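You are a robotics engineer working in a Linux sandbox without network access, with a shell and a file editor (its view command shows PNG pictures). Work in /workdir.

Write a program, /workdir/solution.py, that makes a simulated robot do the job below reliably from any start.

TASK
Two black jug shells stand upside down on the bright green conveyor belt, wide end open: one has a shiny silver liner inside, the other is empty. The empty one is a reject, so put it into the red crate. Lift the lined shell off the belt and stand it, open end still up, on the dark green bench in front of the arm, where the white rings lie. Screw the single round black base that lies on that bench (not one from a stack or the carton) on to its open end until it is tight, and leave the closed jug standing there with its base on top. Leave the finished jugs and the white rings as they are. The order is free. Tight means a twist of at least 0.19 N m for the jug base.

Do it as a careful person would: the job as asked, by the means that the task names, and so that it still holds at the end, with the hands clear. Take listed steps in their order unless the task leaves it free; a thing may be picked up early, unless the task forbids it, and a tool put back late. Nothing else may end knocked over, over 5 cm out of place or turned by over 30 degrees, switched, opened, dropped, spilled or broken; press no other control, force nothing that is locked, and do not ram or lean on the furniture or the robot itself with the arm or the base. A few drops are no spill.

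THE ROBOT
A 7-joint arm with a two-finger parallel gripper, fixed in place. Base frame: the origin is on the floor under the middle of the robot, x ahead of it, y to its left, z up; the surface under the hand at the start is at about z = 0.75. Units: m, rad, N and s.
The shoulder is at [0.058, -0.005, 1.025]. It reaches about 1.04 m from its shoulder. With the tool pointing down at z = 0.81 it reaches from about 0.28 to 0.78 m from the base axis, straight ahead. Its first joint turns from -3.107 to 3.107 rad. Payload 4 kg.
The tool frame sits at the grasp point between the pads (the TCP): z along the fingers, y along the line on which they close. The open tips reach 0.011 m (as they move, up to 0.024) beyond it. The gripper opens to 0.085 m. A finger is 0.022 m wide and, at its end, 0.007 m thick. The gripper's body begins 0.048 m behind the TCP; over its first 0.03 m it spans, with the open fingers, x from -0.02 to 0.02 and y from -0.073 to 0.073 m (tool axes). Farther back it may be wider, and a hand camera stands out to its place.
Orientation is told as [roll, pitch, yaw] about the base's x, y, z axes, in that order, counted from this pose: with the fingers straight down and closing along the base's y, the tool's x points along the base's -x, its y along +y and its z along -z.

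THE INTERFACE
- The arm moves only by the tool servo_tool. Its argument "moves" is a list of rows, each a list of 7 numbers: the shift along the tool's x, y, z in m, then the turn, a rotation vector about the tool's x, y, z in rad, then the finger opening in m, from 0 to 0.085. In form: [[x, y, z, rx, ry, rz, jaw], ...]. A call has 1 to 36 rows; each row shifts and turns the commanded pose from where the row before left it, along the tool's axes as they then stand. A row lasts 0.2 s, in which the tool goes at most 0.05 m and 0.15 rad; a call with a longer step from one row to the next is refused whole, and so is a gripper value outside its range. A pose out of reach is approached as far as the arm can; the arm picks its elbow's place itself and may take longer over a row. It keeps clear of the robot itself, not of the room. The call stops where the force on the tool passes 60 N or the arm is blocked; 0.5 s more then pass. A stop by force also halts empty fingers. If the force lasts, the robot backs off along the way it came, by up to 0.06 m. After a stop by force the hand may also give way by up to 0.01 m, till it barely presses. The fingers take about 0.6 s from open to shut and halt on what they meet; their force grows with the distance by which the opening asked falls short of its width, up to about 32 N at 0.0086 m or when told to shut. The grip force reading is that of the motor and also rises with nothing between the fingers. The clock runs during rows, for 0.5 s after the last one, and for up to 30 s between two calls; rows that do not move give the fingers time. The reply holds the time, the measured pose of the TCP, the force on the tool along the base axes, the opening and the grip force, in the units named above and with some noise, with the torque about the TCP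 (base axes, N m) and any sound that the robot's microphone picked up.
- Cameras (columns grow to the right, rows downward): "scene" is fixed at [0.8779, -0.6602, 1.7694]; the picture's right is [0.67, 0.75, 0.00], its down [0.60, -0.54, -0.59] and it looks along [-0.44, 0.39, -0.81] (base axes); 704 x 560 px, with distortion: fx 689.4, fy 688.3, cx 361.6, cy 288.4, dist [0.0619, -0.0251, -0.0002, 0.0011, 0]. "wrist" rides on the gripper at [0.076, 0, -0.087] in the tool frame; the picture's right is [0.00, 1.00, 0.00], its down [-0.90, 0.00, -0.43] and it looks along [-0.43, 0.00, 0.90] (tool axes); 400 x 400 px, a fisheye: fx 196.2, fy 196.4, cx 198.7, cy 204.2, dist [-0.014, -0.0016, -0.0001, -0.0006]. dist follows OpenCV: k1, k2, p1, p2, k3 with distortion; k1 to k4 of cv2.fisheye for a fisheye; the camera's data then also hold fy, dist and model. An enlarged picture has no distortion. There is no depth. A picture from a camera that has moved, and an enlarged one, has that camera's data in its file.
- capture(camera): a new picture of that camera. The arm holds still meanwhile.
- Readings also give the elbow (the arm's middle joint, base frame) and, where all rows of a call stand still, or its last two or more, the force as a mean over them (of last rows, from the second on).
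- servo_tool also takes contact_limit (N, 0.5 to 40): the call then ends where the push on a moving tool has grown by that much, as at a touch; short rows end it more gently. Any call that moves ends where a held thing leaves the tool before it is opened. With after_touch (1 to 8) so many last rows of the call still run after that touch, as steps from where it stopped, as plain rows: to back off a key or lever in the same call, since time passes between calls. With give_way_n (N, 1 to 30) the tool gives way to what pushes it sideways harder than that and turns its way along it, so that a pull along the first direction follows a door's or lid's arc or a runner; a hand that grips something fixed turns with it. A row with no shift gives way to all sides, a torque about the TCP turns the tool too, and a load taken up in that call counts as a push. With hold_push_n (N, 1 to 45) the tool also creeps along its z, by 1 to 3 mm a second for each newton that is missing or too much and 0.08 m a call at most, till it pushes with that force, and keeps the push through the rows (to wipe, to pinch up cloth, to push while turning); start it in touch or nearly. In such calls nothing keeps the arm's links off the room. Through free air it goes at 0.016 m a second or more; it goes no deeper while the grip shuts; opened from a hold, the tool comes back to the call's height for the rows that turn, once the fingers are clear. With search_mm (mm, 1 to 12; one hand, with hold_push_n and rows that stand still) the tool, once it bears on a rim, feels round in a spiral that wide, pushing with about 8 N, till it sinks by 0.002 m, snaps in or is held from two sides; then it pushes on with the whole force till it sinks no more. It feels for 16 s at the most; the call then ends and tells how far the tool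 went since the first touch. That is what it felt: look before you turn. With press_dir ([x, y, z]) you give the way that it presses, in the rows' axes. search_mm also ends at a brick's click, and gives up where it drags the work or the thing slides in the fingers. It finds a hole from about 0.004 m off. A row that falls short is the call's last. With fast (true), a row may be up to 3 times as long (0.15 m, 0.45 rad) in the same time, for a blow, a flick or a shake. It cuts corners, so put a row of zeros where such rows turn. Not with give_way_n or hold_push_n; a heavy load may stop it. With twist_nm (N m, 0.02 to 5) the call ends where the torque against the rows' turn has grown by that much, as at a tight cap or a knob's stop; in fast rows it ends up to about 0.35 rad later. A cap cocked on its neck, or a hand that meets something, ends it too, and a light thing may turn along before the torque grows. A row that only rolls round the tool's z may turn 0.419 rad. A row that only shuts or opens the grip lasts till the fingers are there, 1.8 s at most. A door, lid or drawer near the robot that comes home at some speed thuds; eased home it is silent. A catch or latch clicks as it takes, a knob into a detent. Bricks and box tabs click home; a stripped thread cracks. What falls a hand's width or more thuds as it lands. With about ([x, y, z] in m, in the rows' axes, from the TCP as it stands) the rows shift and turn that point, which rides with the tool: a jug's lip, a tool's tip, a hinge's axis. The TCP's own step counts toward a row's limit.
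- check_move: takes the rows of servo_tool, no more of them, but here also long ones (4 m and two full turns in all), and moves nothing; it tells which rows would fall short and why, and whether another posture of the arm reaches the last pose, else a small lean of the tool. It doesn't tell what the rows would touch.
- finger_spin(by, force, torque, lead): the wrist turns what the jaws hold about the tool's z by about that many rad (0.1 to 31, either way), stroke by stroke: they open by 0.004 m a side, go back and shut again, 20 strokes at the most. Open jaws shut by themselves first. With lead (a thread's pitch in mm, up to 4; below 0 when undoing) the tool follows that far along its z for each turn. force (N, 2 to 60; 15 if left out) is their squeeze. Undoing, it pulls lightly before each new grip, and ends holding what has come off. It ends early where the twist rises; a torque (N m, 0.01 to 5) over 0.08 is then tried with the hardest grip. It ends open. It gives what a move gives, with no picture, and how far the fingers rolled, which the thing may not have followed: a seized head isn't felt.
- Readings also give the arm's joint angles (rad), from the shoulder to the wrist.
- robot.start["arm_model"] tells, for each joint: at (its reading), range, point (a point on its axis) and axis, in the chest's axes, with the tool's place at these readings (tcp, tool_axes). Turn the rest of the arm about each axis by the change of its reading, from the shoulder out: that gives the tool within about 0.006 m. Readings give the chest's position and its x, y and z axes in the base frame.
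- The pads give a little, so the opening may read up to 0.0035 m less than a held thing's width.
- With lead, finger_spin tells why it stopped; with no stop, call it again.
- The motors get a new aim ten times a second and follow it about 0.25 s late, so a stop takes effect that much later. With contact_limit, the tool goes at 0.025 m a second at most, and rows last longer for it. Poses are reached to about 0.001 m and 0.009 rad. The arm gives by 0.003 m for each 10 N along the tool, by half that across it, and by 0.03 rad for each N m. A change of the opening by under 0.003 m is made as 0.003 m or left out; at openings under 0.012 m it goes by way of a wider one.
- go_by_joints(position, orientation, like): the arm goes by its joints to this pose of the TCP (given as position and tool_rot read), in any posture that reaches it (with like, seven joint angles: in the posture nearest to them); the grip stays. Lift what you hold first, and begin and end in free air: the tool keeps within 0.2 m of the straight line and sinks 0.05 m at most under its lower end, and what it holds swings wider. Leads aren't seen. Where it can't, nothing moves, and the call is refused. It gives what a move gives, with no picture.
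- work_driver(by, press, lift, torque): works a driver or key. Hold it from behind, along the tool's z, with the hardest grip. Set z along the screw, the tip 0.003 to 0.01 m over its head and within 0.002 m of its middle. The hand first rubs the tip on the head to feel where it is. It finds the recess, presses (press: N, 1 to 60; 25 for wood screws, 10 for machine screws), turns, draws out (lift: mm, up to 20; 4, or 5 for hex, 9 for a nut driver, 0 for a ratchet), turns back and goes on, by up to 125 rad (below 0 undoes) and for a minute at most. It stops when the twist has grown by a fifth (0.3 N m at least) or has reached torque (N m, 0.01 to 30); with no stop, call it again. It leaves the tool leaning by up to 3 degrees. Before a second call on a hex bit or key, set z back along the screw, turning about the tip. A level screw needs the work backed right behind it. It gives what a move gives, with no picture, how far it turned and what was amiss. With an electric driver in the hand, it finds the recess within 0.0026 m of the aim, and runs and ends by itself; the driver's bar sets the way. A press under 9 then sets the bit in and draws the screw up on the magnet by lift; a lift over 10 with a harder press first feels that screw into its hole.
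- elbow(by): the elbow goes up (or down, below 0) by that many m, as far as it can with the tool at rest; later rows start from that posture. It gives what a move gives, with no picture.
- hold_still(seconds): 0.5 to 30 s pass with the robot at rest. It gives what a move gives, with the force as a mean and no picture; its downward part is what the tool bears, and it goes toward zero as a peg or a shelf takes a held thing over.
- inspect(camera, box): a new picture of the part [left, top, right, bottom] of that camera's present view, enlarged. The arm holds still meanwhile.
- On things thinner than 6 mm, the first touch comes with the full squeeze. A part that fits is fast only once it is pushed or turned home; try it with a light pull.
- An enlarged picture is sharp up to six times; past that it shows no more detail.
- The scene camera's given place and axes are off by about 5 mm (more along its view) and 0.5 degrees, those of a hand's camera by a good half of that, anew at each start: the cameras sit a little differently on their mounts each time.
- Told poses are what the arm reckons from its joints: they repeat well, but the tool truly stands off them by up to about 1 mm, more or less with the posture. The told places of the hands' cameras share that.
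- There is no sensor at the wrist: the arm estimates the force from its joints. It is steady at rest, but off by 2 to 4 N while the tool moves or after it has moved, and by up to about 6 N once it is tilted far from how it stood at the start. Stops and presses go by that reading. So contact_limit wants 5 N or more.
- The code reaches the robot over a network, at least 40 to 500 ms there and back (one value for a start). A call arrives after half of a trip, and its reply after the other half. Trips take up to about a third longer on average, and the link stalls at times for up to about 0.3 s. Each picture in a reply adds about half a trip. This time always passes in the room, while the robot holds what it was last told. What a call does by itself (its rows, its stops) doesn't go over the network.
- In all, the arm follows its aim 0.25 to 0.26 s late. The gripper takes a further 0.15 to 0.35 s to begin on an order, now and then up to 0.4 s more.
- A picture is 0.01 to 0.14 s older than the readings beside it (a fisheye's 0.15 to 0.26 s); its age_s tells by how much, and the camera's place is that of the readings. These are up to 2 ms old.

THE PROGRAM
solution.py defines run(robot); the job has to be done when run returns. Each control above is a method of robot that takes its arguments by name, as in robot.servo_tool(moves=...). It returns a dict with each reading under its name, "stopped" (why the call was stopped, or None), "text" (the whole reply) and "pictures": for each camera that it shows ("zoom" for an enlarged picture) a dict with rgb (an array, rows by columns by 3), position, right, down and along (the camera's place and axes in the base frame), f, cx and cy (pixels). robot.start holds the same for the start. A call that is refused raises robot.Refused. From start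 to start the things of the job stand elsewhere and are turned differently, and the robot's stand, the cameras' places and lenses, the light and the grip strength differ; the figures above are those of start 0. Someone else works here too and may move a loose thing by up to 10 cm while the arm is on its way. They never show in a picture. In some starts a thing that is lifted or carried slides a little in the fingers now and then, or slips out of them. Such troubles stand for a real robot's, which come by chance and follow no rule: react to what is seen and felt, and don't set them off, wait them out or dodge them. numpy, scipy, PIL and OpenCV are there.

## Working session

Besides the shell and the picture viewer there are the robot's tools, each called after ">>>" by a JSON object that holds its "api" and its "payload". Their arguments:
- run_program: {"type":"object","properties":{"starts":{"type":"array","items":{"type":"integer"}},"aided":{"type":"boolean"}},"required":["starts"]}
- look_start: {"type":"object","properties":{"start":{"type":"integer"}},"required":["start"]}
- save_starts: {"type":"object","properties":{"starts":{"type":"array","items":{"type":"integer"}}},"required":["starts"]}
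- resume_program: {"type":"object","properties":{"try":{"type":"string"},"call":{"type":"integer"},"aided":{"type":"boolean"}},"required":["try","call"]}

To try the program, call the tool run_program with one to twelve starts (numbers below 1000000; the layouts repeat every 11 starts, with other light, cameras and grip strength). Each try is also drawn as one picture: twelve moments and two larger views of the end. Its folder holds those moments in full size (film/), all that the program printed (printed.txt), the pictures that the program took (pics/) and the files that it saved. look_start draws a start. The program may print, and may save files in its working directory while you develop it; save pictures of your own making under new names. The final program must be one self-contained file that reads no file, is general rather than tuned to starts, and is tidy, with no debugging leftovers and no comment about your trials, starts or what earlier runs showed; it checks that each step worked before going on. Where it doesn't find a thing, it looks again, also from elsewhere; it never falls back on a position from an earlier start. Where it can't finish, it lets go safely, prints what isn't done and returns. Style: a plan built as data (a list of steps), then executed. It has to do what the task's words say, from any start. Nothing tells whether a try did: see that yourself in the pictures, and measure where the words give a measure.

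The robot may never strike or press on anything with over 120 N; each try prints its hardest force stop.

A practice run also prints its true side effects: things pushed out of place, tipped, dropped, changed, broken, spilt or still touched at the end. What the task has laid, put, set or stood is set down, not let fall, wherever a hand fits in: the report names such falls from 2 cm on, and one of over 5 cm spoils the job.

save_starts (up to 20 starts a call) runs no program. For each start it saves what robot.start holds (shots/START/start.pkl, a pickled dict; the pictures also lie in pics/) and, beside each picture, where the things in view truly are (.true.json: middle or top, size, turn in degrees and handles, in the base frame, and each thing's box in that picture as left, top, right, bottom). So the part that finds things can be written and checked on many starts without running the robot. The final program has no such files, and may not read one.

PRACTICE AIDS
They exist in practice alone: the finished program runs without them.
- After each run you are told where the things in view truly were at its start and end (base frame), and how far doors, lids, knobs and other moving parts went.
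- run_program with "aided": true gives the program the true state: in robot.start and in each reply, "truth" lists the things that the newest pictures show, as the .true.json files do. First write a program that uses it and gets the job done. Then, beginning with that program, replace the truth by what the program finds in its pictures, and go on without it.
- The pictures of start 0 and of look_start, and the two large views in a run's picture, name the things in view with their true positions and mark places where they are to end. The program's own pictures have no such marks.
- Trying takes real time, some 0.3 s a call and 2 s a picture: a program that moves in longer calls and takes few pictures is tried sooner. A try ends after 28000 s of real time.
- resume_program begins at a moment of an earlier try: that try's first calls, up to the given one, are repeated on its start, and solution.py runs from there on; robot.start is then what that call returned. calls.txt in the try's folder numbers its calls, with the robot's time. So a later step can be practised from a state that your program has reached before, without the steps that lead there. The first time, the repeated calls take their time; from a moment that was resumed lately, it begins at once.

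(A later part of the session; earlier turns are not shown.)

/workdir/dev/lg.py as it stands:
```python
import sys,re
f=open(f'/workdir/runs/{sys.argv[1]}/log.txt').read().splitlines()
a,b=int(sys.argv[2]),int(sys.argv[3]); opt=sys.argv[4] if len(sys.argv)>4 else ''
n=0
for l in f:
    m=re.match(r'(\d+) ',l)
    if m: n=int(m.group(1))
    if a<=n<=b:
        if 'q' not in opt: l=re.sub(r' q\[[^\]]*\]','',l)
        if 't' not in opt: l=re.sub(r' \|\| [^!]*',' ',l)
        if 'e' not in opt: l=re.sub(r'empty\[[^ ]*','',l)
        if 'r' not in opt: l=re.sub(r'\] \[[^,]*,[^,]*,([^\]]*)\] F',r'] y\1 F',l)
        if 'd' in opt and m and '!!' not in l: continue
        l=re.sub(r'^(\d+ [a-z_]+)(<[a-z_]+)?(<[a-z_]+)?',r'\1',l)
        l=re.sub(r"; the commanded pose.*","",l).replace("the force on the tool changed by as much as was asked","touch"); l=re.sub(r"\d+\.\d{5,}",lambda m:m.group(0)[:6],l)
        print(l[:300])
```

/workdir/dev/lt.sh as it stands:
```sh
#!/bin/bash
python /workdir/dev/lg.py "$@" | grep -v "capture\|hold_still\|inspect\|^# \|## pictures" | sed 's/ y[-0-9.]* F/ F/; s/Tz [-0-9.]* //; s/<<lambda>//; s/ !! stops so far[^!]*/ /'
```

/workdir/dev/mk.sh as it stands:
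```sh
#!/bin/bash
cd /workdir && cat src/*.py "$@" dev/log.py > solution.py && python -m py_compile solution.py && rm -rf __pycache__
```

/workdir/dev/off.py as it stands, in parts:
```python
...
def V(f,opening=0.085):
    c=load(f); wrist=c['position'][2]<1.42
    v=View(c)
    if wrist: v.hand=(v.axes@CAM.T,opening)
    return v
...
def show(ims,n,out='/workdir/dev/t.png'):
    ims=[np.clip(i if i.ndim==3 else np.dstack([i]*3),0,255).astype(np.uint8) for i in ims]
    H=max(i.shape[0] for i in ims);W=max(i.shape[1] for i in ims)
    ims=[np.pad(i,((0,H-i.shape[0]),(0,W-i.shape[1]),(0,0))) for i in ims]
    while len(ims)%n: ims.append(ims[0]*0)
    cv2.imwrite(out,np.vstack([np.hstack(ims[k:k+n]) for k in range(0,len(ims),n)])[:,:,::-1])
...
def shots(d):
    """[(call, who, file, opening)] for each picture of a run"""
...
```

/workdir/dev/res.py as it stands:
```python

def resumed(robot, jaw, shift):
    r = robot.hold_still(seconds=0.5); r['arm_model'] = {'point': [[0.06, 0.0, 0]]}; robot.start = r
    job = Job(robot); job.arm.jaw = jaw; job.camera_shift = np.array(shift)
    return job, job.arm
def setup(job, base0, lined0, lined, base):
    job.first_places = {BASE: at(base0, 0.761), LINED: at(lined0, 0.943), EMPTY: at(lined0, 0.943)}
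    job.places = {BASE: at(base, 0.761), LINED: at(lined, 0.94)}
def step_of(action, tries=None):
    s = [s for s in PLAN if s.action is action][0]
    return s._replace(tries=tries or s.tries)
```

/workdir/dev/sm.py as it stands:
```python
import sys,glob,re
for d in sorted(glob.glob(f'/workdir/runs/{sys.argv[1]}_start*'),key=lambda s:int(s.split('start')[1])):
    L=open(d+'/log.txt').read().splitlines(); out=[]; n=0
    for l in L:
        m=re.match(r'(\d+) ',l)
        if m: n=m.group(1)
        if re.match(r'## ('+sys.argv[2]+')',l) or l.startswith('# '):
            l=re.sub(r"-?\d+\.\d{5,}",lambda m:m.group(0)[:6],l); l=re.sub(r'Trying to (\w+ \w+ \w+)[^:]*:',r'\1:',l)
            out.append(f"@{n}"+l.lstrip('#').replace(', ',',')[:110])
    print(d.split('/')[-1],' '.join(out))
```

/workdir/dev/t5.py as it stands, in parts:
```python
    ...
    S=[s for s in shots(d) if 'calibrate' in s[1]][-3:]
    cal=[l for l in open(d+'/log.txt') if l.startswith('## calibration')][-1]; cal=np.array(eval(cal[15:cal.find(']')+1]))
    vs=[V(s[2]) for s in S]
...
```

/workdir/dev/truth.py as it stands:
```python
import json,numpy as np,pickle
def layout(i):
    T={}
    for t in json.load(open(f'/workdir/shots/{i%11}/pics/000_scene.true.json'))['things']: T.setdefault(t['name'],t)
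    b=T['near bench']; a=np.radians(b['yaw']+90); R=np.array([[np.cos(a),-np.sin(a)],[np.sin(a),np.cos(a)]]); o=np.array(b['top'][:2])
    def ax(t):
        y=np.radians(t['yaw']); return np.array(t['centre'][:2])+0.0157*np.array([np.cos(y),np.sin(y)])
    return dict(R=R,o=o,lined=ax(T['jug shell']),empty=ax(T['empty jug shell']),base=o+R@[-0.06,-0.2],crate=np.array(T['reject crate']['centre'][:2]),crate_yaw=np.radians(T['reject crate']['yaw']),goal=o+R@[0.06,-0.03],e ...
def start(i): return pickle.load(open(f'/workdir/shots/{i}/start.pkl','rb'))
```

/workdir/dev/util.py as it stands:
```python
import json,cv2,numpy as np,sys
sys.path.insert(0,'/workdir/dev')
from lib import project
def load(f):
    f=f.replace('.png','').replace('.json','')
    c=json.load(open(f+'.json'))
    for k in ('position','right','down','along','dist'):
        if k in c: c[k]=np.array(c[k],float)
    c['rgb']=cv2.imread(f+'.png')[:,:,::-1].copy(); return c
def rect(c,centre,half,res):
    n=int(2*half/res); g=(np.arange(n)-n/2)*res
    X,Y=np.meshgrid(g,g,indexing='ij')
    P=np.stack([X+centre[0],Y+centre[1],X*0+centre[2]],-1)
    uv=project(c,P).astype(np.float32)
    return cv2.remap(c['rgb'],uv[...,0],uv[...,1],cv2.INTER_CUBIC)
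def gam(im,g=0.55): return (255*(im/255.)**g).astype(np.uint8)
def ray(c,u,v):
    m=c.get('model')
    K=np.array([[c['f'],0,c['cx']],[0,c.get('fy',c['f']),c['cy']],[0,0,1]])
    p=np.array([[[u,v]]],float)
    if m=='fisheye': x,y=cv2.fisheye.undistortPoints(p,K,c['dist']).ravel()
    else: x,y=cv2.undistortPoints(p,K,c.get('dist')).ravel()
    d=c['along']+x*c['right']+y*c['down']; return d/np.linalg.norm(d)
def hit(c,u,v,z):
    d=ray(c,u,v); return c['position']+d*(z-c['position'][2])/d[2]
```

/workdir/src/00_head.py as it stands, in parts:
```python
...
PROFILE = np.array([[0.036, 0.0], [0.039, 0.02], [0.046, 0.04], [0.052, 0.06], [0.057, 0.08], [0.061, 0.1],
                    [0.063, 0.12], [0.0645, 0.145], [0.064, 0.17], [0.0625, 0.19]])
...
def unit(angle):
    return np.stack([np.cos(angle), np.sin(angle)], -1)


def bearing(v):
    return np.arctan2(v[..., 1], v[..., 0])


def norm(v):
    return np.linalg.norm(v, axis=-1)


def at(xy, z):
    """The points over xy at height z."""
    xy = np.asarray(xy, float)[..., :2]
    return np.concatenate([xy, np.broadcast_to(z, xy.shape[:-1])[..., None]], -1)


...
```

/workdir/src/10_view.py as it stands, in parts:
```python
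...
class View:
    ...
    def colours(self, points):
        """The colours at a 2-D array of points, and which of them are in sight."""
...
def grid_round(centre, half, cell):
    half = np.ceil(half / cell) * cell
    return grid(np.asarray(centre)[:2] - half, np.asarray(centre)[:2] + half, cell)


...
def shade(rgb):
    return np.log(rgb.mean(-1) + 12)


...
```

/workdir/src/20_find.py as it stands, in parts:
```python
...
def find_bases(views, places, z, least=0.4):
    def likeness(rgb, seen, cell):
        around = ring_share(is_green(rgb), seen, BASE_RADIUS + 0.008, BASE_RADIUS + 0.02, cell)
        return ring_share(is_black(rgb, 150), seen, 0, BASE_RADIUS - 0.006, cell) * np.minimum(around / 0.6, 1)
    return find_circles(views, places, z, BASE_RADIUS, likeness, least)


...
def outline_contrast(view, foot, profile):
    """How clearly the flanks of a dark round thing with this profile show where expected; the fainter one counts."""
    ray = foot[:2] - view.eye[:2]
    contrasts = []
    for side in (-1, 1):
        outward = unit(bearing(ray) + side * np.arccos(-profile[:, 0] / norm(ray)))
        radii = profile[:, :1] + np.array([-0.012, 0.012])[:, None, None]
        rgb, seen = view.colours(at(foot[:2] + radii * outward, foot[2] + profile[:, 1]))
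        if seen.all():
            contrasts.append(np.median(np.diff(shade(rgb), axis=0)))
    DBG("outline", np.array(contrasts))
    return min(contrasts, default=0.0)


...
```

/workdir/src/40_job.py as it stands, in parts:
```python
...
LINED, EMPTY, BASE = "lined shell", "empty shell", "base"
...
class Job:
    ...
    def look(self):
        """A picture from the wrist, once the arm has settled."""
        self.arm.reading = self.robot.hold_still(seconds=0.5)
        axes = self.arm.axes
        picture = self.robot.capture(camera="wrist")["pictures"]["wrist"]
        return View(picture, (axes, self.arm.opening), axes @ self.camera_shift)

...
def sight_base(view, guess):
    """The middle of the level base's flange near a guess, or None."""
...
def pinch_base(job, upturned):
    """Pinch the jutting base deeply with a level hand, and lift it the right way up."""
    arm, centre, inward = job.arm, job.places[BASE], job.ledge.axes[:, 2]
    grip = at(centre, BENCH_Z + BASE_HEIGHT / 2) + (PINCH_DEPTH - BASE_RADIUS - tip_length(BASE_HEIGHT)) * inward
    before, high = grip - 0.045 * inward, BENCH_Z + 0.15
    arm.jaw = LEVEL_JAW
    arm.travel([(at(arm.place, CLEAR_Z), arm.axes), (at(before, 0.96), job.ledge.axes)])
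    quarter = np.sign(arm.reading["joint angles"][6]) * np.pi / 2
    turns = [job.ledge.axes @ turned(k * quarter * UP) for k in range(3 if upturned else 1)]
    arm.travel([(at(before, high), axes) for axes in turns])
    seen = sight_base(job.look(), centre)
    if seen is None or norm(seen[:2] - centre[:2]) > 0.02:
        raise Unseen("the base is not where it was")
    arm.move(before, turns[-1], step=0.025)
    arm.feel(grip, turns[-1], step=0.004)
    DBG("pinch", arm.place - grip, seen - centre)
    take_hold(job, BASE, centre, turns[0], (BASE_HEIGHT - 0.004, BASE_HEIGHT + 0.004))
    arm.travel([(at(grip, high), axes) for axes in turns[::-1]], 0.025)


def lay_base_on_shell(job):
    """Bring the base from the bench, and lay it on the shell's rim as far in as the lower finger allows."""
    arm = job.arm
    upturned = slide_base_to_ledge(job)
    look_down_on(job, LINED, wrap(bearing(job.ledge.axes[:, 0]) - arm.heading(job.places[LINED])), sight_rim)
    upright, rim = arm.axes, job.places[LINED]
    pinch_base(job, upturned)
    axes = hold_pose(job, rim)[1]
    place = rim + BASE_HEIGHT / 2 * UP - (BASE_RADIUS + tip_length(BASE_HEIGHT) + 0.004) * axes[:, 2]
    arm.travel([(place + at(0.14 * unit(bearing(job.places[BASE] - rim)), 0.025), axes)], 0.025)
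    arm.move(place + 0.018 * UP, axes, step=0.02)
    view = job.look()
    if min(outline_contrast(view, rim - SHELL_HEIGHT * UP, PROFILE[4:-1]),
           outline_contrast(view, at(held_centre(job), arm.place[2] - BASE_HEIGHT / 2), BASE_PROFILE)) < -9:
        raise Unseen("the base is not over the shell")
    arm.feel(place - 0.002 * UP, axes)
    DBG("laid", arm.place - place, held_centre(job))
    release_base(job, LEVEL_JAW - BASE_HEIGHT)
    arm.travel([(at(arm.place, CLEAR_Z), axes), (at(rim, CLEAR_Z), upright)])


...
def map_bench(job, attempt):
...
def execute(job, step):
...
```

```bash
cd /workdir && python dev/sm.py 035 'recess|seated|pinch|laid|outline|measured|twists|base |search|loose|sink'
```

```text
035_start114 @18 base [0.354,-0.404] 0.659 [0.352,-0.4017,0.7661] 0.6222 @21 base [0.352,-0.3977] 0.6128 [0.3503,-0.3977,0.7658] 0.6222 @24 base [0.3463,-0.3977] 0.6498 [0.3462,-0.3983,0.7659] 0.6222 @53 measured [0.3485,-0.4011,0.7615] 1.1131 0.7946 @55 recess 0.0 [-0.0001,-0.0,-0.0011] @66 base [0.2879,-0.3316] 0.7315 [0.2827,-0.3349,0.7622] 0.3 @66 set the base: the base is not where it was @78 measured [0.472,-0.2065,0.9269] 35.1528 0.2532 @83 search base [array([ 0.2868,-0.332])] @89 measured [0.2847,-0.3305,0.7609] 1.3527 0.7251 @91 recess 0.0 [0.0004,-0.0009,0.0047] @94 recess 0.0012 [-0.0001,-0.0002,-0.0003] @105 base [0.2891,-0.3316] 0.7521 [0.2824,-0.3358,0.7607] 0.3611 @107 pinch [-0.0001,0.0004,0.0003] [-0.0007,-0.0063,-0.0001] @113 outline [1.9046] @113 outline [2.0332] @114 laid [0.0007,-0.0006,0.0001] [0.4337,-0.2192,0.951] @123 measured [0.4363,-0.2175,0.951] 0.4147 0.8864 @125 recess 0.0 [0.0001,0.0002,-0.0008] @129 seated [-0.0,0.0,0.0005] @137 measured [0.4596,-0.2049,0.9445] 0.7753 0.7874 @137 loose 0.0045 @140 base [0.4596,-0.2029]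 0.5695 [0.4594,-0.2048,0.9444] 0.5389 @150 measured [0.464,-0.2076,0.9421] 1.1232 0.8356 @150 sink 0.0025 @153 base [0.464,-0.2076] 0.5788 [0.4641,-0.2079,0.942] 0.5278 @179 twists 33 0.0088 [0.14,0.16,0.08,0.26,0.24,0.34,0.27,0.57,0.33,0.53,0.38,0.54,0.46] 0.3933 @185 measured [0.471,-0.2138,0.9412] 0.4656 0.9294 @185 sink 0.0033 @196 put the empty: stopped in row 4: the held thing left the tool @231 measured [0.4708,-0.2141,0.9411] 0.2336 0.8187 @231 sink 0.0034
035_start125 @18 base [0.347,-0.4] 0.71 [0.3457,-0.3991,0.7622] 0.6556 @21 base [0.3457,-0.3991] 0.6908 [0.345,-0.4,0.7621] 0.6389 @24 base [0.345,-0.398] 0.684 [0.346,-0.4008,0.7619] 0.6333 @53 measured [0.3461,-0.4,0.761] 1.2913 0.7661 @55 recess 0.0 [0.0001,0.0005,-0.0006] @66 base [0.2872,-0.3277] 0.762 [0.281,-0.3307,0.7636] 0.2944 @66 set the base: the base is not where it was @78 measured [0.4608,-0.2064,0.9197] 38.1367 0.1096 @83 search base [array([ 0.2812,-0.332])] @89 measured [0.2806,-0.3292,0.7607] 2.7777 0.7083 @91 recess 0.0 [-0.0002,-0.0002,-0.0007] @102 base [0.2875,-0.3274] 0.7556 [0.2809,-0.3304,0.7644] 0.3222 @104 pinch [-0.0008,-0.0004,0.0001] [-0.0006,-0.001,0.0028] @110 outline [1.8719] @110 outline [1.8571] @111 laid [0.0,-0.0,-0.0005] [0.4281,-0.2191,0.9511] @120 measured [0.4279,-0.2186,0.951] 0.5249 0.8697 @122 recess 0.0 [-0.0005,-0.0003,-0.0009] @126 seated [0.0005,0.0,0.0004] @134 measured [0.4543,-0.2042,0.9448] 1.3566 0.7831 @134 loose 0.0048 @137 base [0.4523,-0.2022] 0.577 [0.454,-0.2044,0.9446] 0.5222 @147 measured [0.4543,-0.2046,0.9415] 1.5321 0.7936 @147 sink 0.0033 @150 base [0.4543,-0.2026] 0.543 [0.4543,-0.2047,0.9414] 0.5222 @176 twists 33 0.1 [0.03,0.11,0.16,0.19,0.27,0.29,0.44,0.33,0.36,0.41,0.46,0.43,0.4] 0.358 @182 measured [0.4571,-0.2117,0.9406] 0.4723 0.898 @182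 sink 0.0042 @209 measured [0.4567,-0.2118,0.9411] 0.8887 0.8435 @209 sink 0.0036
035_start126 @18 base [0.035,-0.459] 0.728 [0.0363,-0.4572,0.7584] 0.6722 @21 base [0.0363,-0.4572] 0.66 [0.0341,-0.4564,0.7585] 0.6389 @24 base [0.0341,-0.4564] 0.6457 [0.0323,-0.4581,0.7587] 0.6444 @53 measured [0.0343,-0.4582,0.761] 0.6133 0.7812 @56 recess 0.0 [0.0005,-0.0004,-0.0007] @67 base [0.0036,-0.4071] 0.7201 [-0.0002,-0.4057,0.7556] 0.3889 @69 pinch [-0.0003,0.0009,0.001] [0.0042,-0.0025,-0.0056] @75 outline [1.8709] @75 outline [1.7352] @76 laid [-0.0001,-0.0003,0.0005] [0.2204,-0.3924,0.9507] @85 measured [0.2209,-0.3918,0.9505] 0.443 0.8683 @87 recess 0.0 [-0.0003,-0.0,-0.0001] @91 seated [-0.0006,0.0001,-0.0002] @99 measured [0.2494,-0.3969,0.9443] 0.7815 0.7547 @99 loose 0.0043 @102 base [0.2494,-0.3969] 0.667 [0.2494,-0.3966,0.9441] 0.5056 @112 measured [0.2507,-0.3988,0.9411] 0.5844 0.8222 @112 sink 0.0032 @115 base [0.2507,-0.3988] 0.6648 [0.2508,-0.3986,0.9413] 0.5389 @140 twists 33 0.0375 [0.06,0.03,0.13,0.37,0.33,0.42,0.17,0.43,0.48,0.46,0.28,0.35,0.19] 0.3505 @146 measured [0.2486,-0.4041,0.9408] 0.8903 0.8703 @146 sink 0.0035 @173 measured [0.2485,-0.4041,0.9405] 1.0501 0.8431 @173 sink 0.0038
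035_start127 @18 base [0.034,-0.458] 0.7405 [0.0343,-0.4549,0.7578] 0.6889 @21 base [0.0363,-0.4569] 0.6576 [0.0324,-0.456,0.7575] 0.6722 @24 base [0.0344,-0.456] 0.6593 [0.033,-0.4584,0.7574] 0.6667 @53 measured [0.0339,-0.4569,0.7613] 1.0878 0.7903 @55 recess 0.0 [-0.0,-0.0005,-0.0006] @66 base [0.0016,-0.4056] 0.7569 [-0.0119,-0.4041,0.7653] 0.3389 @68 pinch [-0.0007,-0.0001,-0.0002] [-0.0075,-0.0025,0.0033] @74 outline [1.8986] @74 outline [2.0192] @75 laid [0.0005,-0.0005,0.0006] [0.2222,-0.3896,0.9525] @84 measured [0.2222,-0.3897,0.9505] 0.4658 0.8845 @86 recess 0.0 [-0.0001,-0.0001,-0.0001] @90 seated [0.0005,-0.0003,-0.0003] @98 measured [0.2518,-0.3949,0.9447] 0.7938 0.7907 @98 loose 0.0047 @101 base [0.2518,-0.3929] 0.6462 [0.2521,-0.3947,0.944] 0.55 @111 measured [0.2521,-0.3946,0.9409] 0.4248 0.8251 @111 sink 0.0038 @114 base [0.2521,-0.3946] 0.6556 [0.2519,-0.395,0.9411] 0.5333 @140 twists 33 -0.1538 [0.07,0.06,0.2,0.28,0.39,0.22,0.32,0.26,0.29,0.35,0.2,0.3,0.39] 0.3037 @146 measured [0.2514,-0.4005,0.9408] 0.1555 0.8971 @146 sink 0.0039 @173 measured [0.2513,-0.4003,0.9402] 1.5895 0.8506 @173 sink 0.0045
```

View /workdir/runs/035_start114/film.png

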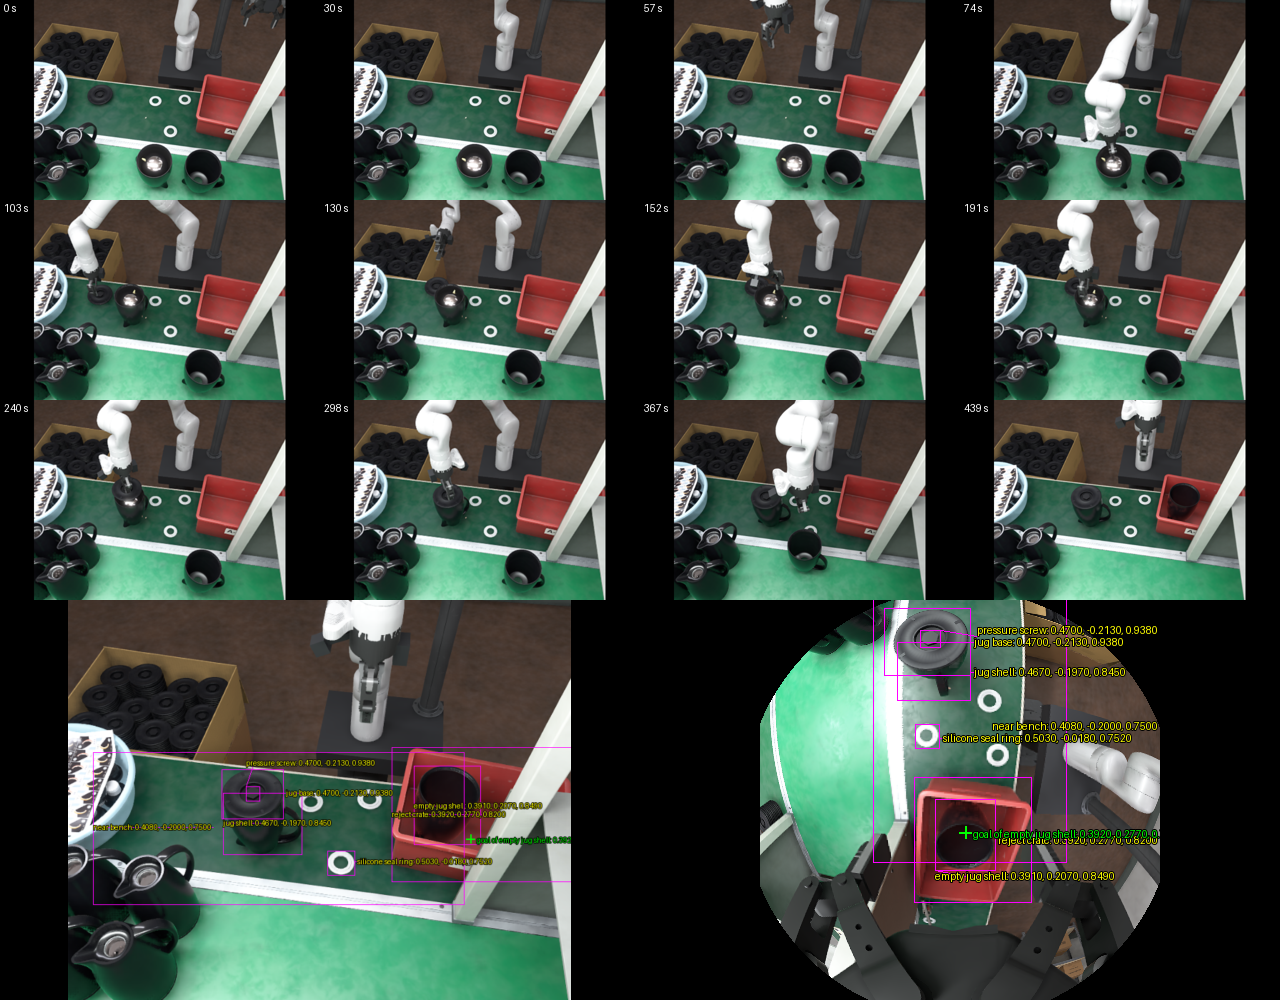

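```bash
cd /workdir && dev/lt.sh 035_start114 186 228 | cut -c1-170
```

```text
186 swing [23] t349.1 [0.6775,0.0785,0.9941] F[-1.6,0.5,0.4] o 0.0244 0.1
## rim [0.726, 0.115] 0.4815 [0.7258, 0.118, 0.9431] 0.5333
189 move [1] t351.9 [0.6753,0.0831,0.9767] F[-3.0,-0.9,-0.2] o 0.0244 0.1
190 feel [14,9.0] t355.5 [0.6754,0.0835,0.9123] F[-3.5,-1.9,-0.7] o 0.0244 0.1
191 set_jaw [2] t357.3 [0.6751,0.0833,0.9121] F[-3.7,-2.5,-0.4] o 0.0036 25.9
192 move [6] t359.3 [0.6747,0.0836,0.9376] F[-1.4,-0.2,-2.6] o 0.0036 26.5
## in hand [-0.0033, -0.0017, 0.001] 0.2 0.0036
195 move [8] t363.9 [0.6165,-0.0459,0.938] F[-2.6,-0.4,-1.2] o 0.0027 25.8
196 crate_shell [13] t365.4 [0.5994,-0.0457,1.0871] F[-1.8,-1.3,-1.6] o 0.0 24.4 !! stopped in row 4: the held thing left the tool
200 set_jaw [2] t369.1 [0.5994,-0.0457,1.0872] F[-1.8,-1.3,-1.6] o 0.024 0.1
201 ease_off [8] t371.5 [0.599,-0.0459,1.1268] F[-3.1,-1.1,-1.7] o 0.024 0.1
202 swing [20] t376.4 [0.2875,0.2784,1.1898] F[-1.8,-1.1,-0.8] o 0.024 0.0
## crate floor 0.0 1.0
205 swing [20] t382.9 [0.5994,-0.0457,0.9929] F[-1.8,-2.0,0.6] o 0.024 0.1
## rim [0.662, -0.0268] 0.5796 [0.662, -0.026, 0.9423] 0.6278
208 move [1] t385.8 [0.6063,-0.0506,0.9764] F[-3.6,0.3,-0.4] o 0.024 0.0
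209 feel [14,9.0] t389.4 [0.6051,-0.0486,0.912] F[-1.8,-2.1,0.9] o 0.024 0.1
210 set_jaw [2] t391.1 [0.6051,-0.0487,0.9122] F[-1.8,-2.4,1.3] o 0.0027 24.4
211 move [6] t393.3 [0.6048,-0.0485,0.9378] F[-3.0,-0.6,-3.2] o 0.0027 25.2
## in hand [-0.0021, -0.0006, 0.0009] 0.2 0.0027
214 move [1] t396.1 [0.6167,-0.0457,0.9385] F[-3.0,-0.9,-2.1] o 0.0027 25.7
215 crate_shell [13] t399.7 [0.3663,0.2194,1.1104] F[-1.8,-1.4,-1.8] o 0.0027 25.2
## crate (np.float32(0.3521), (array([0.39, 0.28]), np.float64(1.4137)))
218 move [1] t402.5 [0.3636,0.2254,1.1103] F[-1.3,-1.2,-0.8] o 0.0027 25.4
219 feel [36,7.0] t410.6 [0.3631,0.225,0.9338] F[-1.8,-1.2,-2.1] o 0.0027 25.9
220 feel [12,7.0] t413.8 [0.3642,0.2246,0.9132] F[-4.4,-1.7,3.7] o 0.0027 25.0
## set down [0.0005, -0.0002, -0.0004]
221 set_jaw [2] t415.8 [0.3643,0.2245,0.9133] F[-3.0,-1.4,-0.3] o 0.024 0.0
222 move [6] t417.9 [0.3641,0.2244,1.0187] F[-2.6,-0.3,-0.1] o 0.024 0.1
223 swing [7] t420.1 [0.2836,0.2825,1.1899] F[-3.2,1.0,-1.0] o 0.024 0.0
## crate floor 0.2771 1.0
226 swing [19] t427.3 [0.472,-0.2128,1.0107] F[-2.5,-2.1,-1.1] o 0.0848 0.0
```

```bash
cd /workdir && cat > /tmp/a.py <<'E'
exec(open('/workdir/dev/off.py').read())
S=[s for s in shots('035_start114') if s[0]>186]
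print([(s[0],s[1][:20]) for s in S])
ims=[]
for s in S[1:10]:
    im=cv2.imread(s[2])[:,:,::-1]
    if im.shape[1]>400: im=im[160:560,250:650]
    ims.append(gam(im) if 0 else (255*(im/255.)**0.7))
show(ims,3)
E
python /tmp/a.py
```

```text
[(188, 'look<home_in<lift_sh'), (194, 'look<lift_shell<crat'), (198, 'look<let_go'), (199, 'look_at_scene<let_go'), (204, 'look<look_round<look'), (207, 'look<home_in<lift_sh'), (213, 'look<lift_shell<crat'), (217, 'look<crate_shell'), (225, 'look<look_round<look'), (228, 'look<measure_base<lo'), (231, 'look<measure_base<lo'), (234, 'look<look_round<look')]
```

View /workdir/dev/t.png

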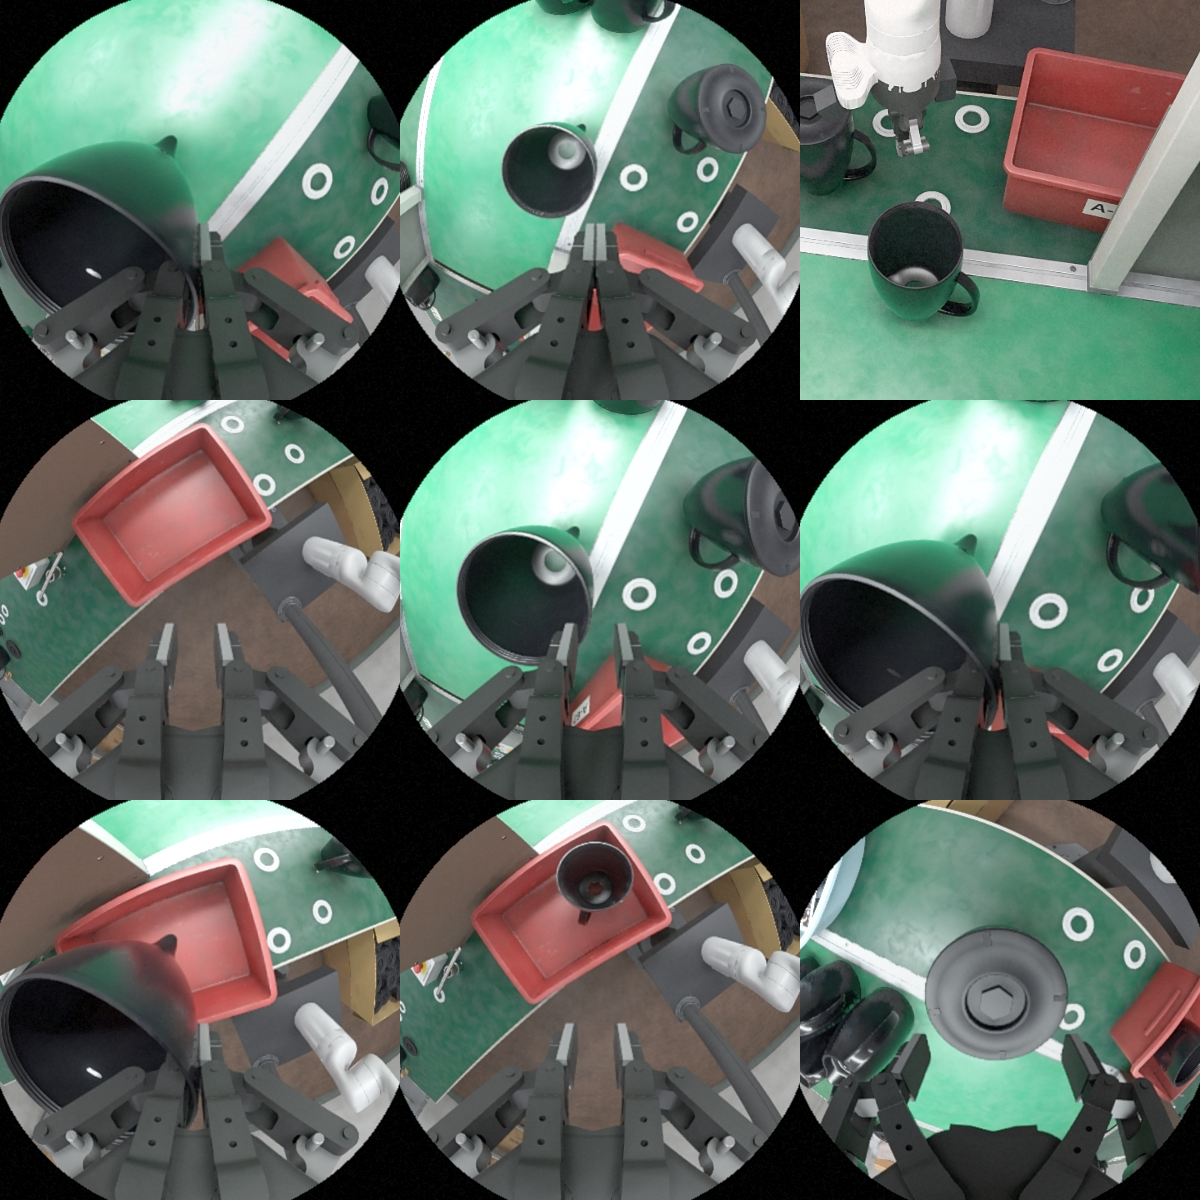

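```bash
cd /workdir && cat > /tmp/a.py <<'E'
exec(open('/workdir/dev/off.py').read())
ims=[]
for r in ('035_start114','035_start126'):
  S=[s for s in shots(r) if 'lay_base' in s[1] or 'pinch_base' in s[1]]
  print([(s[0],s[1][:40]) for s in S])
  for s in S[-2:]:
    im=cv2.imread(s[2])[:,:,::-1]
    ims.append(cv2.resize(255*(im/255.)**0.7,None,fx=1.4,fy=1.4))
show(ims,2)
E
python /tmp/a.py
```

```text
[(66, 'look<pinch_base<lay_base_on_shell'), (105, 'look<pinch_base<lay_base_on_shell'), (113, 'look<lay_base_on_shell<seat_base')]
[(67, 'look<pinch_base<lay_base_on_shell'), (75, 'look<lay_base_on_shell<seat_base')]
```

View /workdir/dev/t.png

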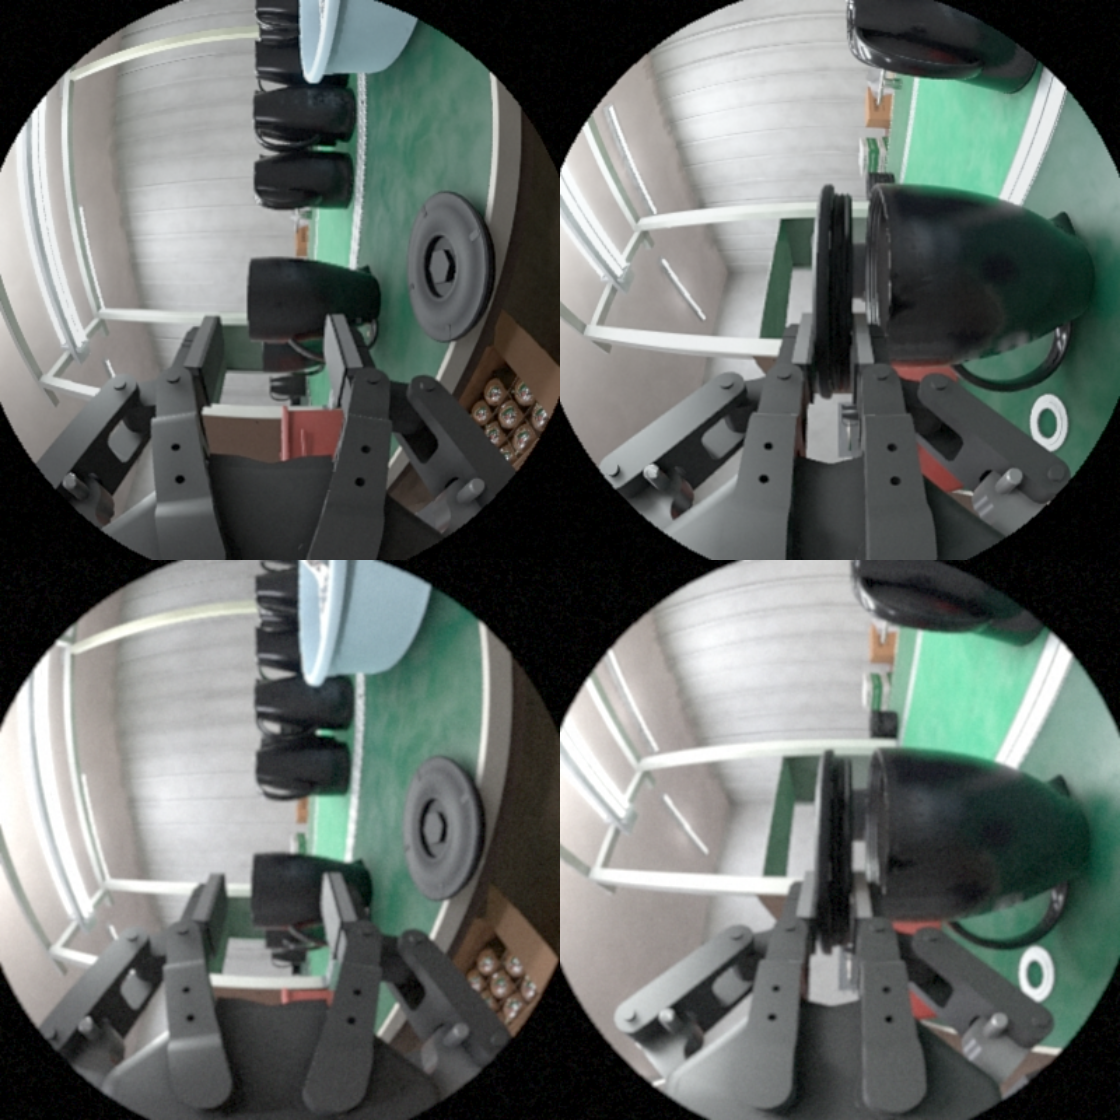

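```bash
cd /workdir && cat > /tmp/a.py <<'E'
exec(open('/workdir/dev/off.py').read())
def oc(view, foot, profile, d=0.012):
    ray = foot[:2] - view.eye[:2]
    out=[]
    for side in (-1, 1):
        outward = unit(bearing(ray) + side * np.arccos(-profile[:, 0] / norm(ray)))
        radii = profile[:, :1] + np.array([-d, d])[:, None, None]
        rgb, seen = view.colours(at(foot[:2] + radii * outward, foot[2] + profile[:, 1]))
        c=np.diff(shade(rgb), axis=0)[0]; c[~seen.all(0)]=np.nan
        out.append(c)
    return np.array(out)
for r in ('035_start114','035_start125','035_start126','035_start127'):
    s=[s for s in shots(r) if s[1].startswith('look<lay_base')][-1]
    L=open(f'/workdir/runs/{r}/log.txt').read().splitlines()
    i=[k for k,l in enumerate(L) if l.startswith(f'{s[0]} ')][0]
    l=[l for l in L[:i] if l.startswith('## rim')][-1]
    rim=np.array(eval(re.findall(r'\[[^\]]*\]',l)[1]))
    v=V(s[2],s[3])
    print(r); print(np.round(oc(v,at(rim,0.75),PROFILE[1:-1]),1))
    for dist in (0.02,0.035,0.06,0.1):
        print(dist,[float(np.round(np.nanmin(np.nanmedian(oc(v,at(rim[:2]+dist*unit(a),0.75),PROFILE[2:-1]),axis=1)),1)) for a in np.radians(np.arange(0,360,20))])
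E
python /tmp/a.py 2>&1 | grep -v Warn
```

```text
  print(dist,[float(np.round(np.nanmin(np.nanmedian(oc(v,at(rim[:2]+dist*unit(a),0.75),PROFILE[2:-1]),axis=1)),1)) for a in np.radians(np.arange(0,360,20))])
035_start114
[[0.4 1.3 1.4 2.1 1.4 1.5 1.9 1.9]
 [1.8 1.3 nan nan nan nan nan nan]]
0.02 [0.5, 0.6000000238418579, 0.4000000059604645, 0.8999999761581421, 0.30000001192092896, 0.10000000149011612, 0.10000000149011612, 0.20000000298023224, 0.20000000298023224, 0.800000011920929, 1.5, 1.5, 1.2999999523162842, 0.4000000059604645, 0.10000000149011612, 0.0, 0.10000000149011612, 0.4000000059604645]
0.035 [-0.10000000149011612, -0.10000000149011612, 0.4000000059604645, 0.20000000298023224, 0.10000000149011612, 0.10000000149011612, 0.10000000149011612, 0.10000000149011612, 0.10000000149011612, 0.20000000298023224, 1.5, 1.2999999523162842, 0.0, 0.0, -0.0, -0.10000000149011612, -0.10000000149011612, -0.0]
0.06 [-0.0, 0.10000000149011612, -0.0, -0.20000000298023224, 0.10000000149011612, 0.0, -0.0, -0.0, 0.10000000149011612, 0.20000000298023224, 0.699999988079071, 1.399999976158142, 0.0, -0.0, -0.10000000149011612, -0.0, -0.10000000149011612, -0.0]
0.1 [-0.20000000298023224, -0.0, -0.0, -0.0, 0.0, 0.0, -0.0, -0.4000000059604645, -0.5, -0.10000000149011612, 0.20000000298023224, 0.10000000149011612, nan, 0.10000000149011612, -0.20000000298023224, -0.5, -1.399999976158142, -0.20000000298023224]
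035_start125
[[0.1 1.4 1.3 1.9 1.2 1.7 1.9 1.9]
 [2.  1.2 1.3 nan nan nan nan nan]]
0.02 [0.30000001192092896, 0.6000000238418579, 0.8999999761581421, 1.2999999523162842, 0.699999988079071, 0.30000001192092896, 0.20000000298023224, 0.30000001192092896, 0.4000000059604645, 1.600000023841858, 1.5, 1.2999999523162842, 0.699999988079071, 0.10000000149011612, 0.0, -0.0, 0.0, 0.10000000149011612]
0.035 [-0.0, -0.10000000149011612, 0.10000000149011612, 0.6000000238418579, 0.20000000298023224, 0.10000000149011612, 0.20000000298023224, 0.20000000298023224, 0.20000000298023224, 0.4000000059604645, 1.600000023841858, 1.2000000476837158, 0.0, 0.0, -0.0, -0.20000000298023224, -0.10000000149011612, -0.0]
0.06 [-0.0, 0.10000000149011612, -0.10000000149011612, -0.10000000149011612, 0.10000000149011612, 0.10000000149011612, 0.10000000149011612, 0.10000000149011612, 0.10000000149011612, 0.20000000298023224, 1.100000023841858, 0.8999999761581421, 0.0, -0.0, -0.10000000149011612, -0.20000000298023224, -0.10000000149011612, -0.10000000149011612]
0.1 [-0.30000001192092896, -0.0, -0.0, -0.10000000149011612, 0.10000000149011612, -0.0, -0.20000000298023224, -0.6000000238418579, -0.699999988079071, -0.0, 0.4000000059604645, -0.0, nan, 0.20000000298023224, -0.4000000059604645, -0.800000011920929, -1.399999976158142, -0.20000000298023224]
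035_start126
[[0.2 1.3 1.3 1.9 1.3 1.9 2.  1.8]
 [1.  1.1 nan nan nan nan nan nan]]
0.02 [1.100000023841858, 1.2999999523162842, 1.0, 0.4000000059604645, 0.30000001192092896, 0.30000001192092896, 0.6000000238418579, 1.5, 1.399999976158142, 1.5, 0.699999988079071, 0.10000000149011612, 0.10000000149011612, 0.0, 0.10000000149011612, 0.10000000149011612, 0.4000000059604645, 0.800000011920929]
0.035 [0.20000000298023224, 0.699999988079071, 0.20000000298023224, 0.10000000149011612, 0.10000000149011612, 0.10000000149011612, 0.20000000298023224, 0.4000000059604645, 1.600000023841858, 1.2000000476837158, 0.10000000149011612, 0.0, 0.0, -0.10000000149011612, -0.10000000149011612, -0.20000000298023224, -0.20000000298023224, -0.0]
0.06 [-0.10000000149011612, -0.20000000298023224, 0.10000000149011612, 0.10000000149011612, 0.10000000149011612, 0.10000000149011612, 0.10000000149011612, 0.20000000298023224, 1.0, 1.0, 0.0, -0.0, -0.10000000149011612, -0.10000000149011612, -0.0, -0.0, -0.0, 0.0]
0.1 [0.0, -0.10000000149011612, 0.20000000298023224, -0.0, -0.0, -0.6000000238418579, -0.800000011920929, -0.30000001192092896, 0.30000001192092896, 0.10000000149011612, nan, 0.4000000059604645, -0.20000000298023224, -0.800000011920929, -1.100000023841858, -0.20000000298023224, -0.30000001192092896, -0.10000000149011612]
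035_start127
[[0.  1.3 1.4 1.9 1.3 1.7 1.9 1.8]
 [0.8 1.  1.1 nan nan nan nan nan]]
0.02 [1.2000000476837158, 1.2000000476837158, 1.0, 0.4000000059604645, 0.20000000298023224, 0.30000001192092896, 0.6000000238418579, 1.5, 1.5, 1.399999976158142, 0.4000000059604645, 0.10000000149011612, 0.10000000149011612, 0.10000000149011612, 0.10000000149011612, 0.10000000149011612, 0.4000000059604645, 1.0]
0.035 [0.4000000059604645, 0.800000011920929, 0.0, 0.0, 0.20000000298023224, 0.30000001192092896, 0.10000000149011612, 0.4000000059604645, 1.600000023841858, 1.2999999523162842, 0.10000000149011612, 0.0, 0.0, 0.0, -0.20000000298023224, -0.20000000298023224, -0.20000000298023224, -0.10000000149011612]
0.06 [-0.0, 0.10000000149011612, 0.10000000149011612, 0.10000000149011612, 0.10000000149011612, 0.10000000149011612, 0.10000000149011612, 0.30000001192092896, 1.2000000476837158, 1.0, 0.0, 0.0, -0.20000000298023224, -0.10000000149011612, -0.0, -0.10000000149011612, 0.10000000149011612, 0.0]
0.1 [-0.0, -0.20000000298023224, 0.30000001192092896, 0.10000000149011612, -0.0, -0.699999988079071, -0.8999999761581421, -0.20000000298023224, 0.30000001192092896, 0.4000000059604645, nan, 0.20000000298023224, -0.30000001192092896, -0.8999999761581421, -1.2999999523162842, -0.30000001192092896, -0.20000000298023224, -0.10000000149011612]
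```

```bash
cd /workdir && python - <<'E'
import re
p='src/20_find.py'; s=open(p).read()
s=s.replace('''        if seen.all():
            contrasts.append(np.median(np.diff(shade(rgb), axis=0)))
''','''        steps = np.diff(shade(rgb), axis=0)[0, seen.all(0)]
        if len(steps):
            contrasts.append(np.percentile(steps, 70))
''')
open(p,'w').write(s)
p='src/40_job.py'; s=open(p).read()
s=s.replace('''    seen = sight_base(job.look(), centre)
    if seen is None or norm(seen[:2] - centre[:2]) > 0.02:
        raise''','''    found = find_bases([job.look()], grid_round(centre, 0.15, 0.002), centre[2], 0.3)
    DBG("jutting", found, centre)
    if not any(norm(place - centre[:2]) < 0.025 for place, _ in found):
        raise''')
s=s.replace('DBG("pinch", arm.place - grip, seen - centre)','DBG("pinch", arm.place - grip)')
s=s.replace('PROFILE[4:-1]','PROFILE[1:-1]').replace('BASE_PROFILE)) < -9:','BASE_PROFILE)) < 0.35:')
open(p,'w').write(s)
E
grep -n "jutting\|0.35:" src/40_job.py; dev/lt.sh 033_start115 100 135 | cut -c1-150; grep -n "" runs/021_start107/calls.txt | sed -n 100,112p
```

```text
333:    """Pinch the jutting base deeply with a level hand, and lift it the right way up."""
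343:    DBG("jutting", found, centre)
366:           outline_contrast(view, at(held_centre(job), arm.place[2] - BASE_HEIGHT / 2), BASE_PROFILE)) < 0.35:
## measured [0.2558, -0.4065, 0.9202] 34.3352 0.2187
## rim [0.254, -0.3998] 0.6859 [0.2528, -0.398, 0.9393] 0.8167
104 swing [13] t174.4 [0.2111,-0.3255,1.1897] F[0.3,0.1,-3.4] o 0.0848 0.0
## search base [array([ 0.0731, -0.4177])]
107 swing [13] t179.3 [0.0709,-0.4185,0.8273] F[1.8,0.9,-2.1] o 0.0848 0.1
110 swing [11] t183.6 [0.0735,-0.418,0.8254] F[-0.7,1.1,-2.5] o 0.0848 0.1
## measured [0.0696, -0.4142, 0.7457] 4.884 0.3349
## base [0.0652, -0.4158] 0.665 [0.0699, -0.4152, 0.7524] 0.75
## room 0.1273 [0.0367, -0.5093]
115 swing [12] t190.9 [0.0589,-0.4135,0.8249] F[-0.6,-3.0,-2.7] o 0.0432 0.0
116 feel [21,7.0] t195.8 [0.0596,-0.4134,0.7847] F[-1.0,-1.0,3.4] o 0.0432 0.2
## pad [-0.0, -0.0003, 0.0004]
117 set_jaw [2] t197.7 [0.0594,-0.4138,0.7855] F[-1.8,-2.5,3.1] o 0.0328 33.1
118 swing [11] t199.4 [0.0598,-0.4607,0.8126] F[-1.9,-1.8,-3.3] o 0.0 26.5 !! stopped in row 6: the held thing left the tool
122 set_jaw [2] t202.7 [0.0601,-0.4608,0.8128] F[-0.5,-3.0,-3.0] o 0.024 0.0
123 ease_off [6] t204.5 [0.0372,-0.4566,0.8319] F[0.6,-1.1,-1.4] o 0.024 0.1
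124 move [10] t207.2 [0.0377,-0.4561,1.0198] F[0.0,-2.8,-2.4] o 0.024 0.1
100:100 188.3 s capture
101:101 189.6 s capture
102:102 191.8 s servo_tool
103:103 198.5 s servo_tool
104:104 198.9 s capture
105:105 202.9 s servo_tool
106:106 203.3 s capture
107:107 206.7 s servo_tool
108:108 207.1 s capture
109:109 208.4 s capture
110:110 209.1 s capture
111:111 210.6 s servo_tool
112:112 212.8 s servo_tool
```

```bash
cd /workdir && grep "## calibration\|## survey" runs/033_start115/log.txt | cut -c1-120; cat > dev/x.py <<'E'

def run(robot):
    import re
    job, arm = resumed(robot, 0.085, SHIFT)
    setup(job, [0.0347, -0.4575], [0.534, -0.484], [0.2528, -0.398], [0.07, -0.415])
    job.places[LINED] = job.first_places[LINED]
    map_bench(job, 0)
    job.places[LINED] = at([0.2528, -0.398], 0.94)
    execute(job, step_of(seat_base, 2))
E
python - <<'E'
import re
l=[l for l in open('/workdir/runs/033_start115/log.txt') if l.startswith('## calibration')][-1]
sh=eval(re.findall(r'\[[^\]]*\]',l)[0])[2:]
s=open('/workdir/dev/x.py').read().replace('SHIFT',str(sh)); open('/workdir/dev/x.py','w').write(s)
E
dev/mk.sh dev/res.py dev/x.py
```

```text
## survey rim [0.686, -0.349, 0.943] 0.8388
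## survey rim [0.542, -0.487, 0.943] 0.6499
## survey base [0.029, -0.463] 0.8186
## calibration [0.0337, -0.4583, -0.0033, -0.0002, 0.0034] [-0.0, -0.0001, 0.0003, -0.0, 0.0001, 0.0, 0.0001, -0.0, -0.0
```

>>> {"api": "resume_program", "payload": {"try": "033_start115", "call": 104, "aided": true}}

```text
start 115: the program ran to its end; ended at 283 s after 58 calls; force stops 0; side effects: none; picture: runs/036_start115/film.png
truly, at the start (base frame, m): empty jug shell middle [0.678, -0.335, 0.848], turned -39.0 degrees; reject crate middle [0.586, 0.031, 0.82], turned 47.0 degrees; jug shell middle [0.534, -0.484, 0.848], turned 15.0 degrees; near bench top [0.218, -0.359, 0.75], turned -135.0 degrees; jug base middle [0.034, -0.458, 0.758], turned -135.0 degrees; pressure screw middle [0.034, -0.458, 0.758], turned to 0.0 degrees (shut 0.0, open 900.0); silicone seal ring middle [0.23, -0.252, 0.752], turned -135.0 degrees; silicone seal ring middle [0.293, -0.672, 0.925], turned 23.0 degrees; jug stopper middle [-0.062, -0.635, 0.786], turned -135.0 degrees; vacuum jug middle [0.289, -0.656, 0.855], turned -76.0 degrees; jug stopper middle [-0.068, -0.68, 0.8], turned -135.0 degrees; vacuum jug's liner middle [0.293, -0.672, 0.847], turned 23.0 degrees; silicone seal ring middle [0.188, -0.774, 0.925], turned 60.0 degrees
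truly, at the end (base frame, m): empty jug shell middle [0.678, -0.335, 0.848], turned -39.0 degrees; reject crate middle [0.586, 0.031, 0.82], turned 47.0 degrees; jug shell middle [0.249, -0.381, 0.845], turned -80.0 degrees; jug base middle [0.252, -0.397, 0.942], turned -96.0 degrees; pressure screw middle [0.252, -0.397, 0.941], turned to 0.4 degrees (shut 0.0, open 900.0); silicone seal ring middle [0.293, -0.672, 0.925], turned 23.0 degrees; silicone seal ring middle [0.23, -0.252, 0.752], turned -135.0 degrees; vacuum jug middle [0.289, -0.656, 0.855], turned -76.0 degrees; silicone seal ring middle [0.414, -0.297, 0.752], turned -95.0 degrees; vacuum jug's liner middle [0.293, -0.672, 0.847], turned 23.0 degrees; jug base middle [0.293, -0.672, 0.761], turned -76.0 degrees; silicone seal ring middle [0.313, -0.126, 0.752], turned -115.0 degrees; silicone seal ring middle [0.188, -0.774, 0.925], turned 60.0 degrees; vacuum jug middle [0.193, -0.759, 0.855], turned -108.0 degrees; silicone seal ring middle [0.383, -0.77, 0.925], turned -51.0 degrees; vacuum jug middle [0.385, -0.754, 0.855], turned -98.0 degrees
truly, parts that move: pressure screw turns from 0 (shut) to 900 (open) degrees: 0 at the start, 0 to 0.4 on the way, 0.4 at the end; pressure screw turns from 0 (shut) to 900 (open) degrees: 0.2 at the start, 0.2 to 0.2 on the way, 0.2 at the end; pressure screw turns from 0 (shut) to 900 (open) degrees: 0 at the start, 0 to 0 on the way, 0 at the end; pressure screw turns from 0 (shut) to 900 (open) degrees: 0.4 at the start, 0.4 to 0.4 on the way, 0.4 at the end; pressure screw turns from 0 (shut) to 900 (open) degrees: 0.4 at the start, 0.4 to 0.4 on the way, 0.4 at the end
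```

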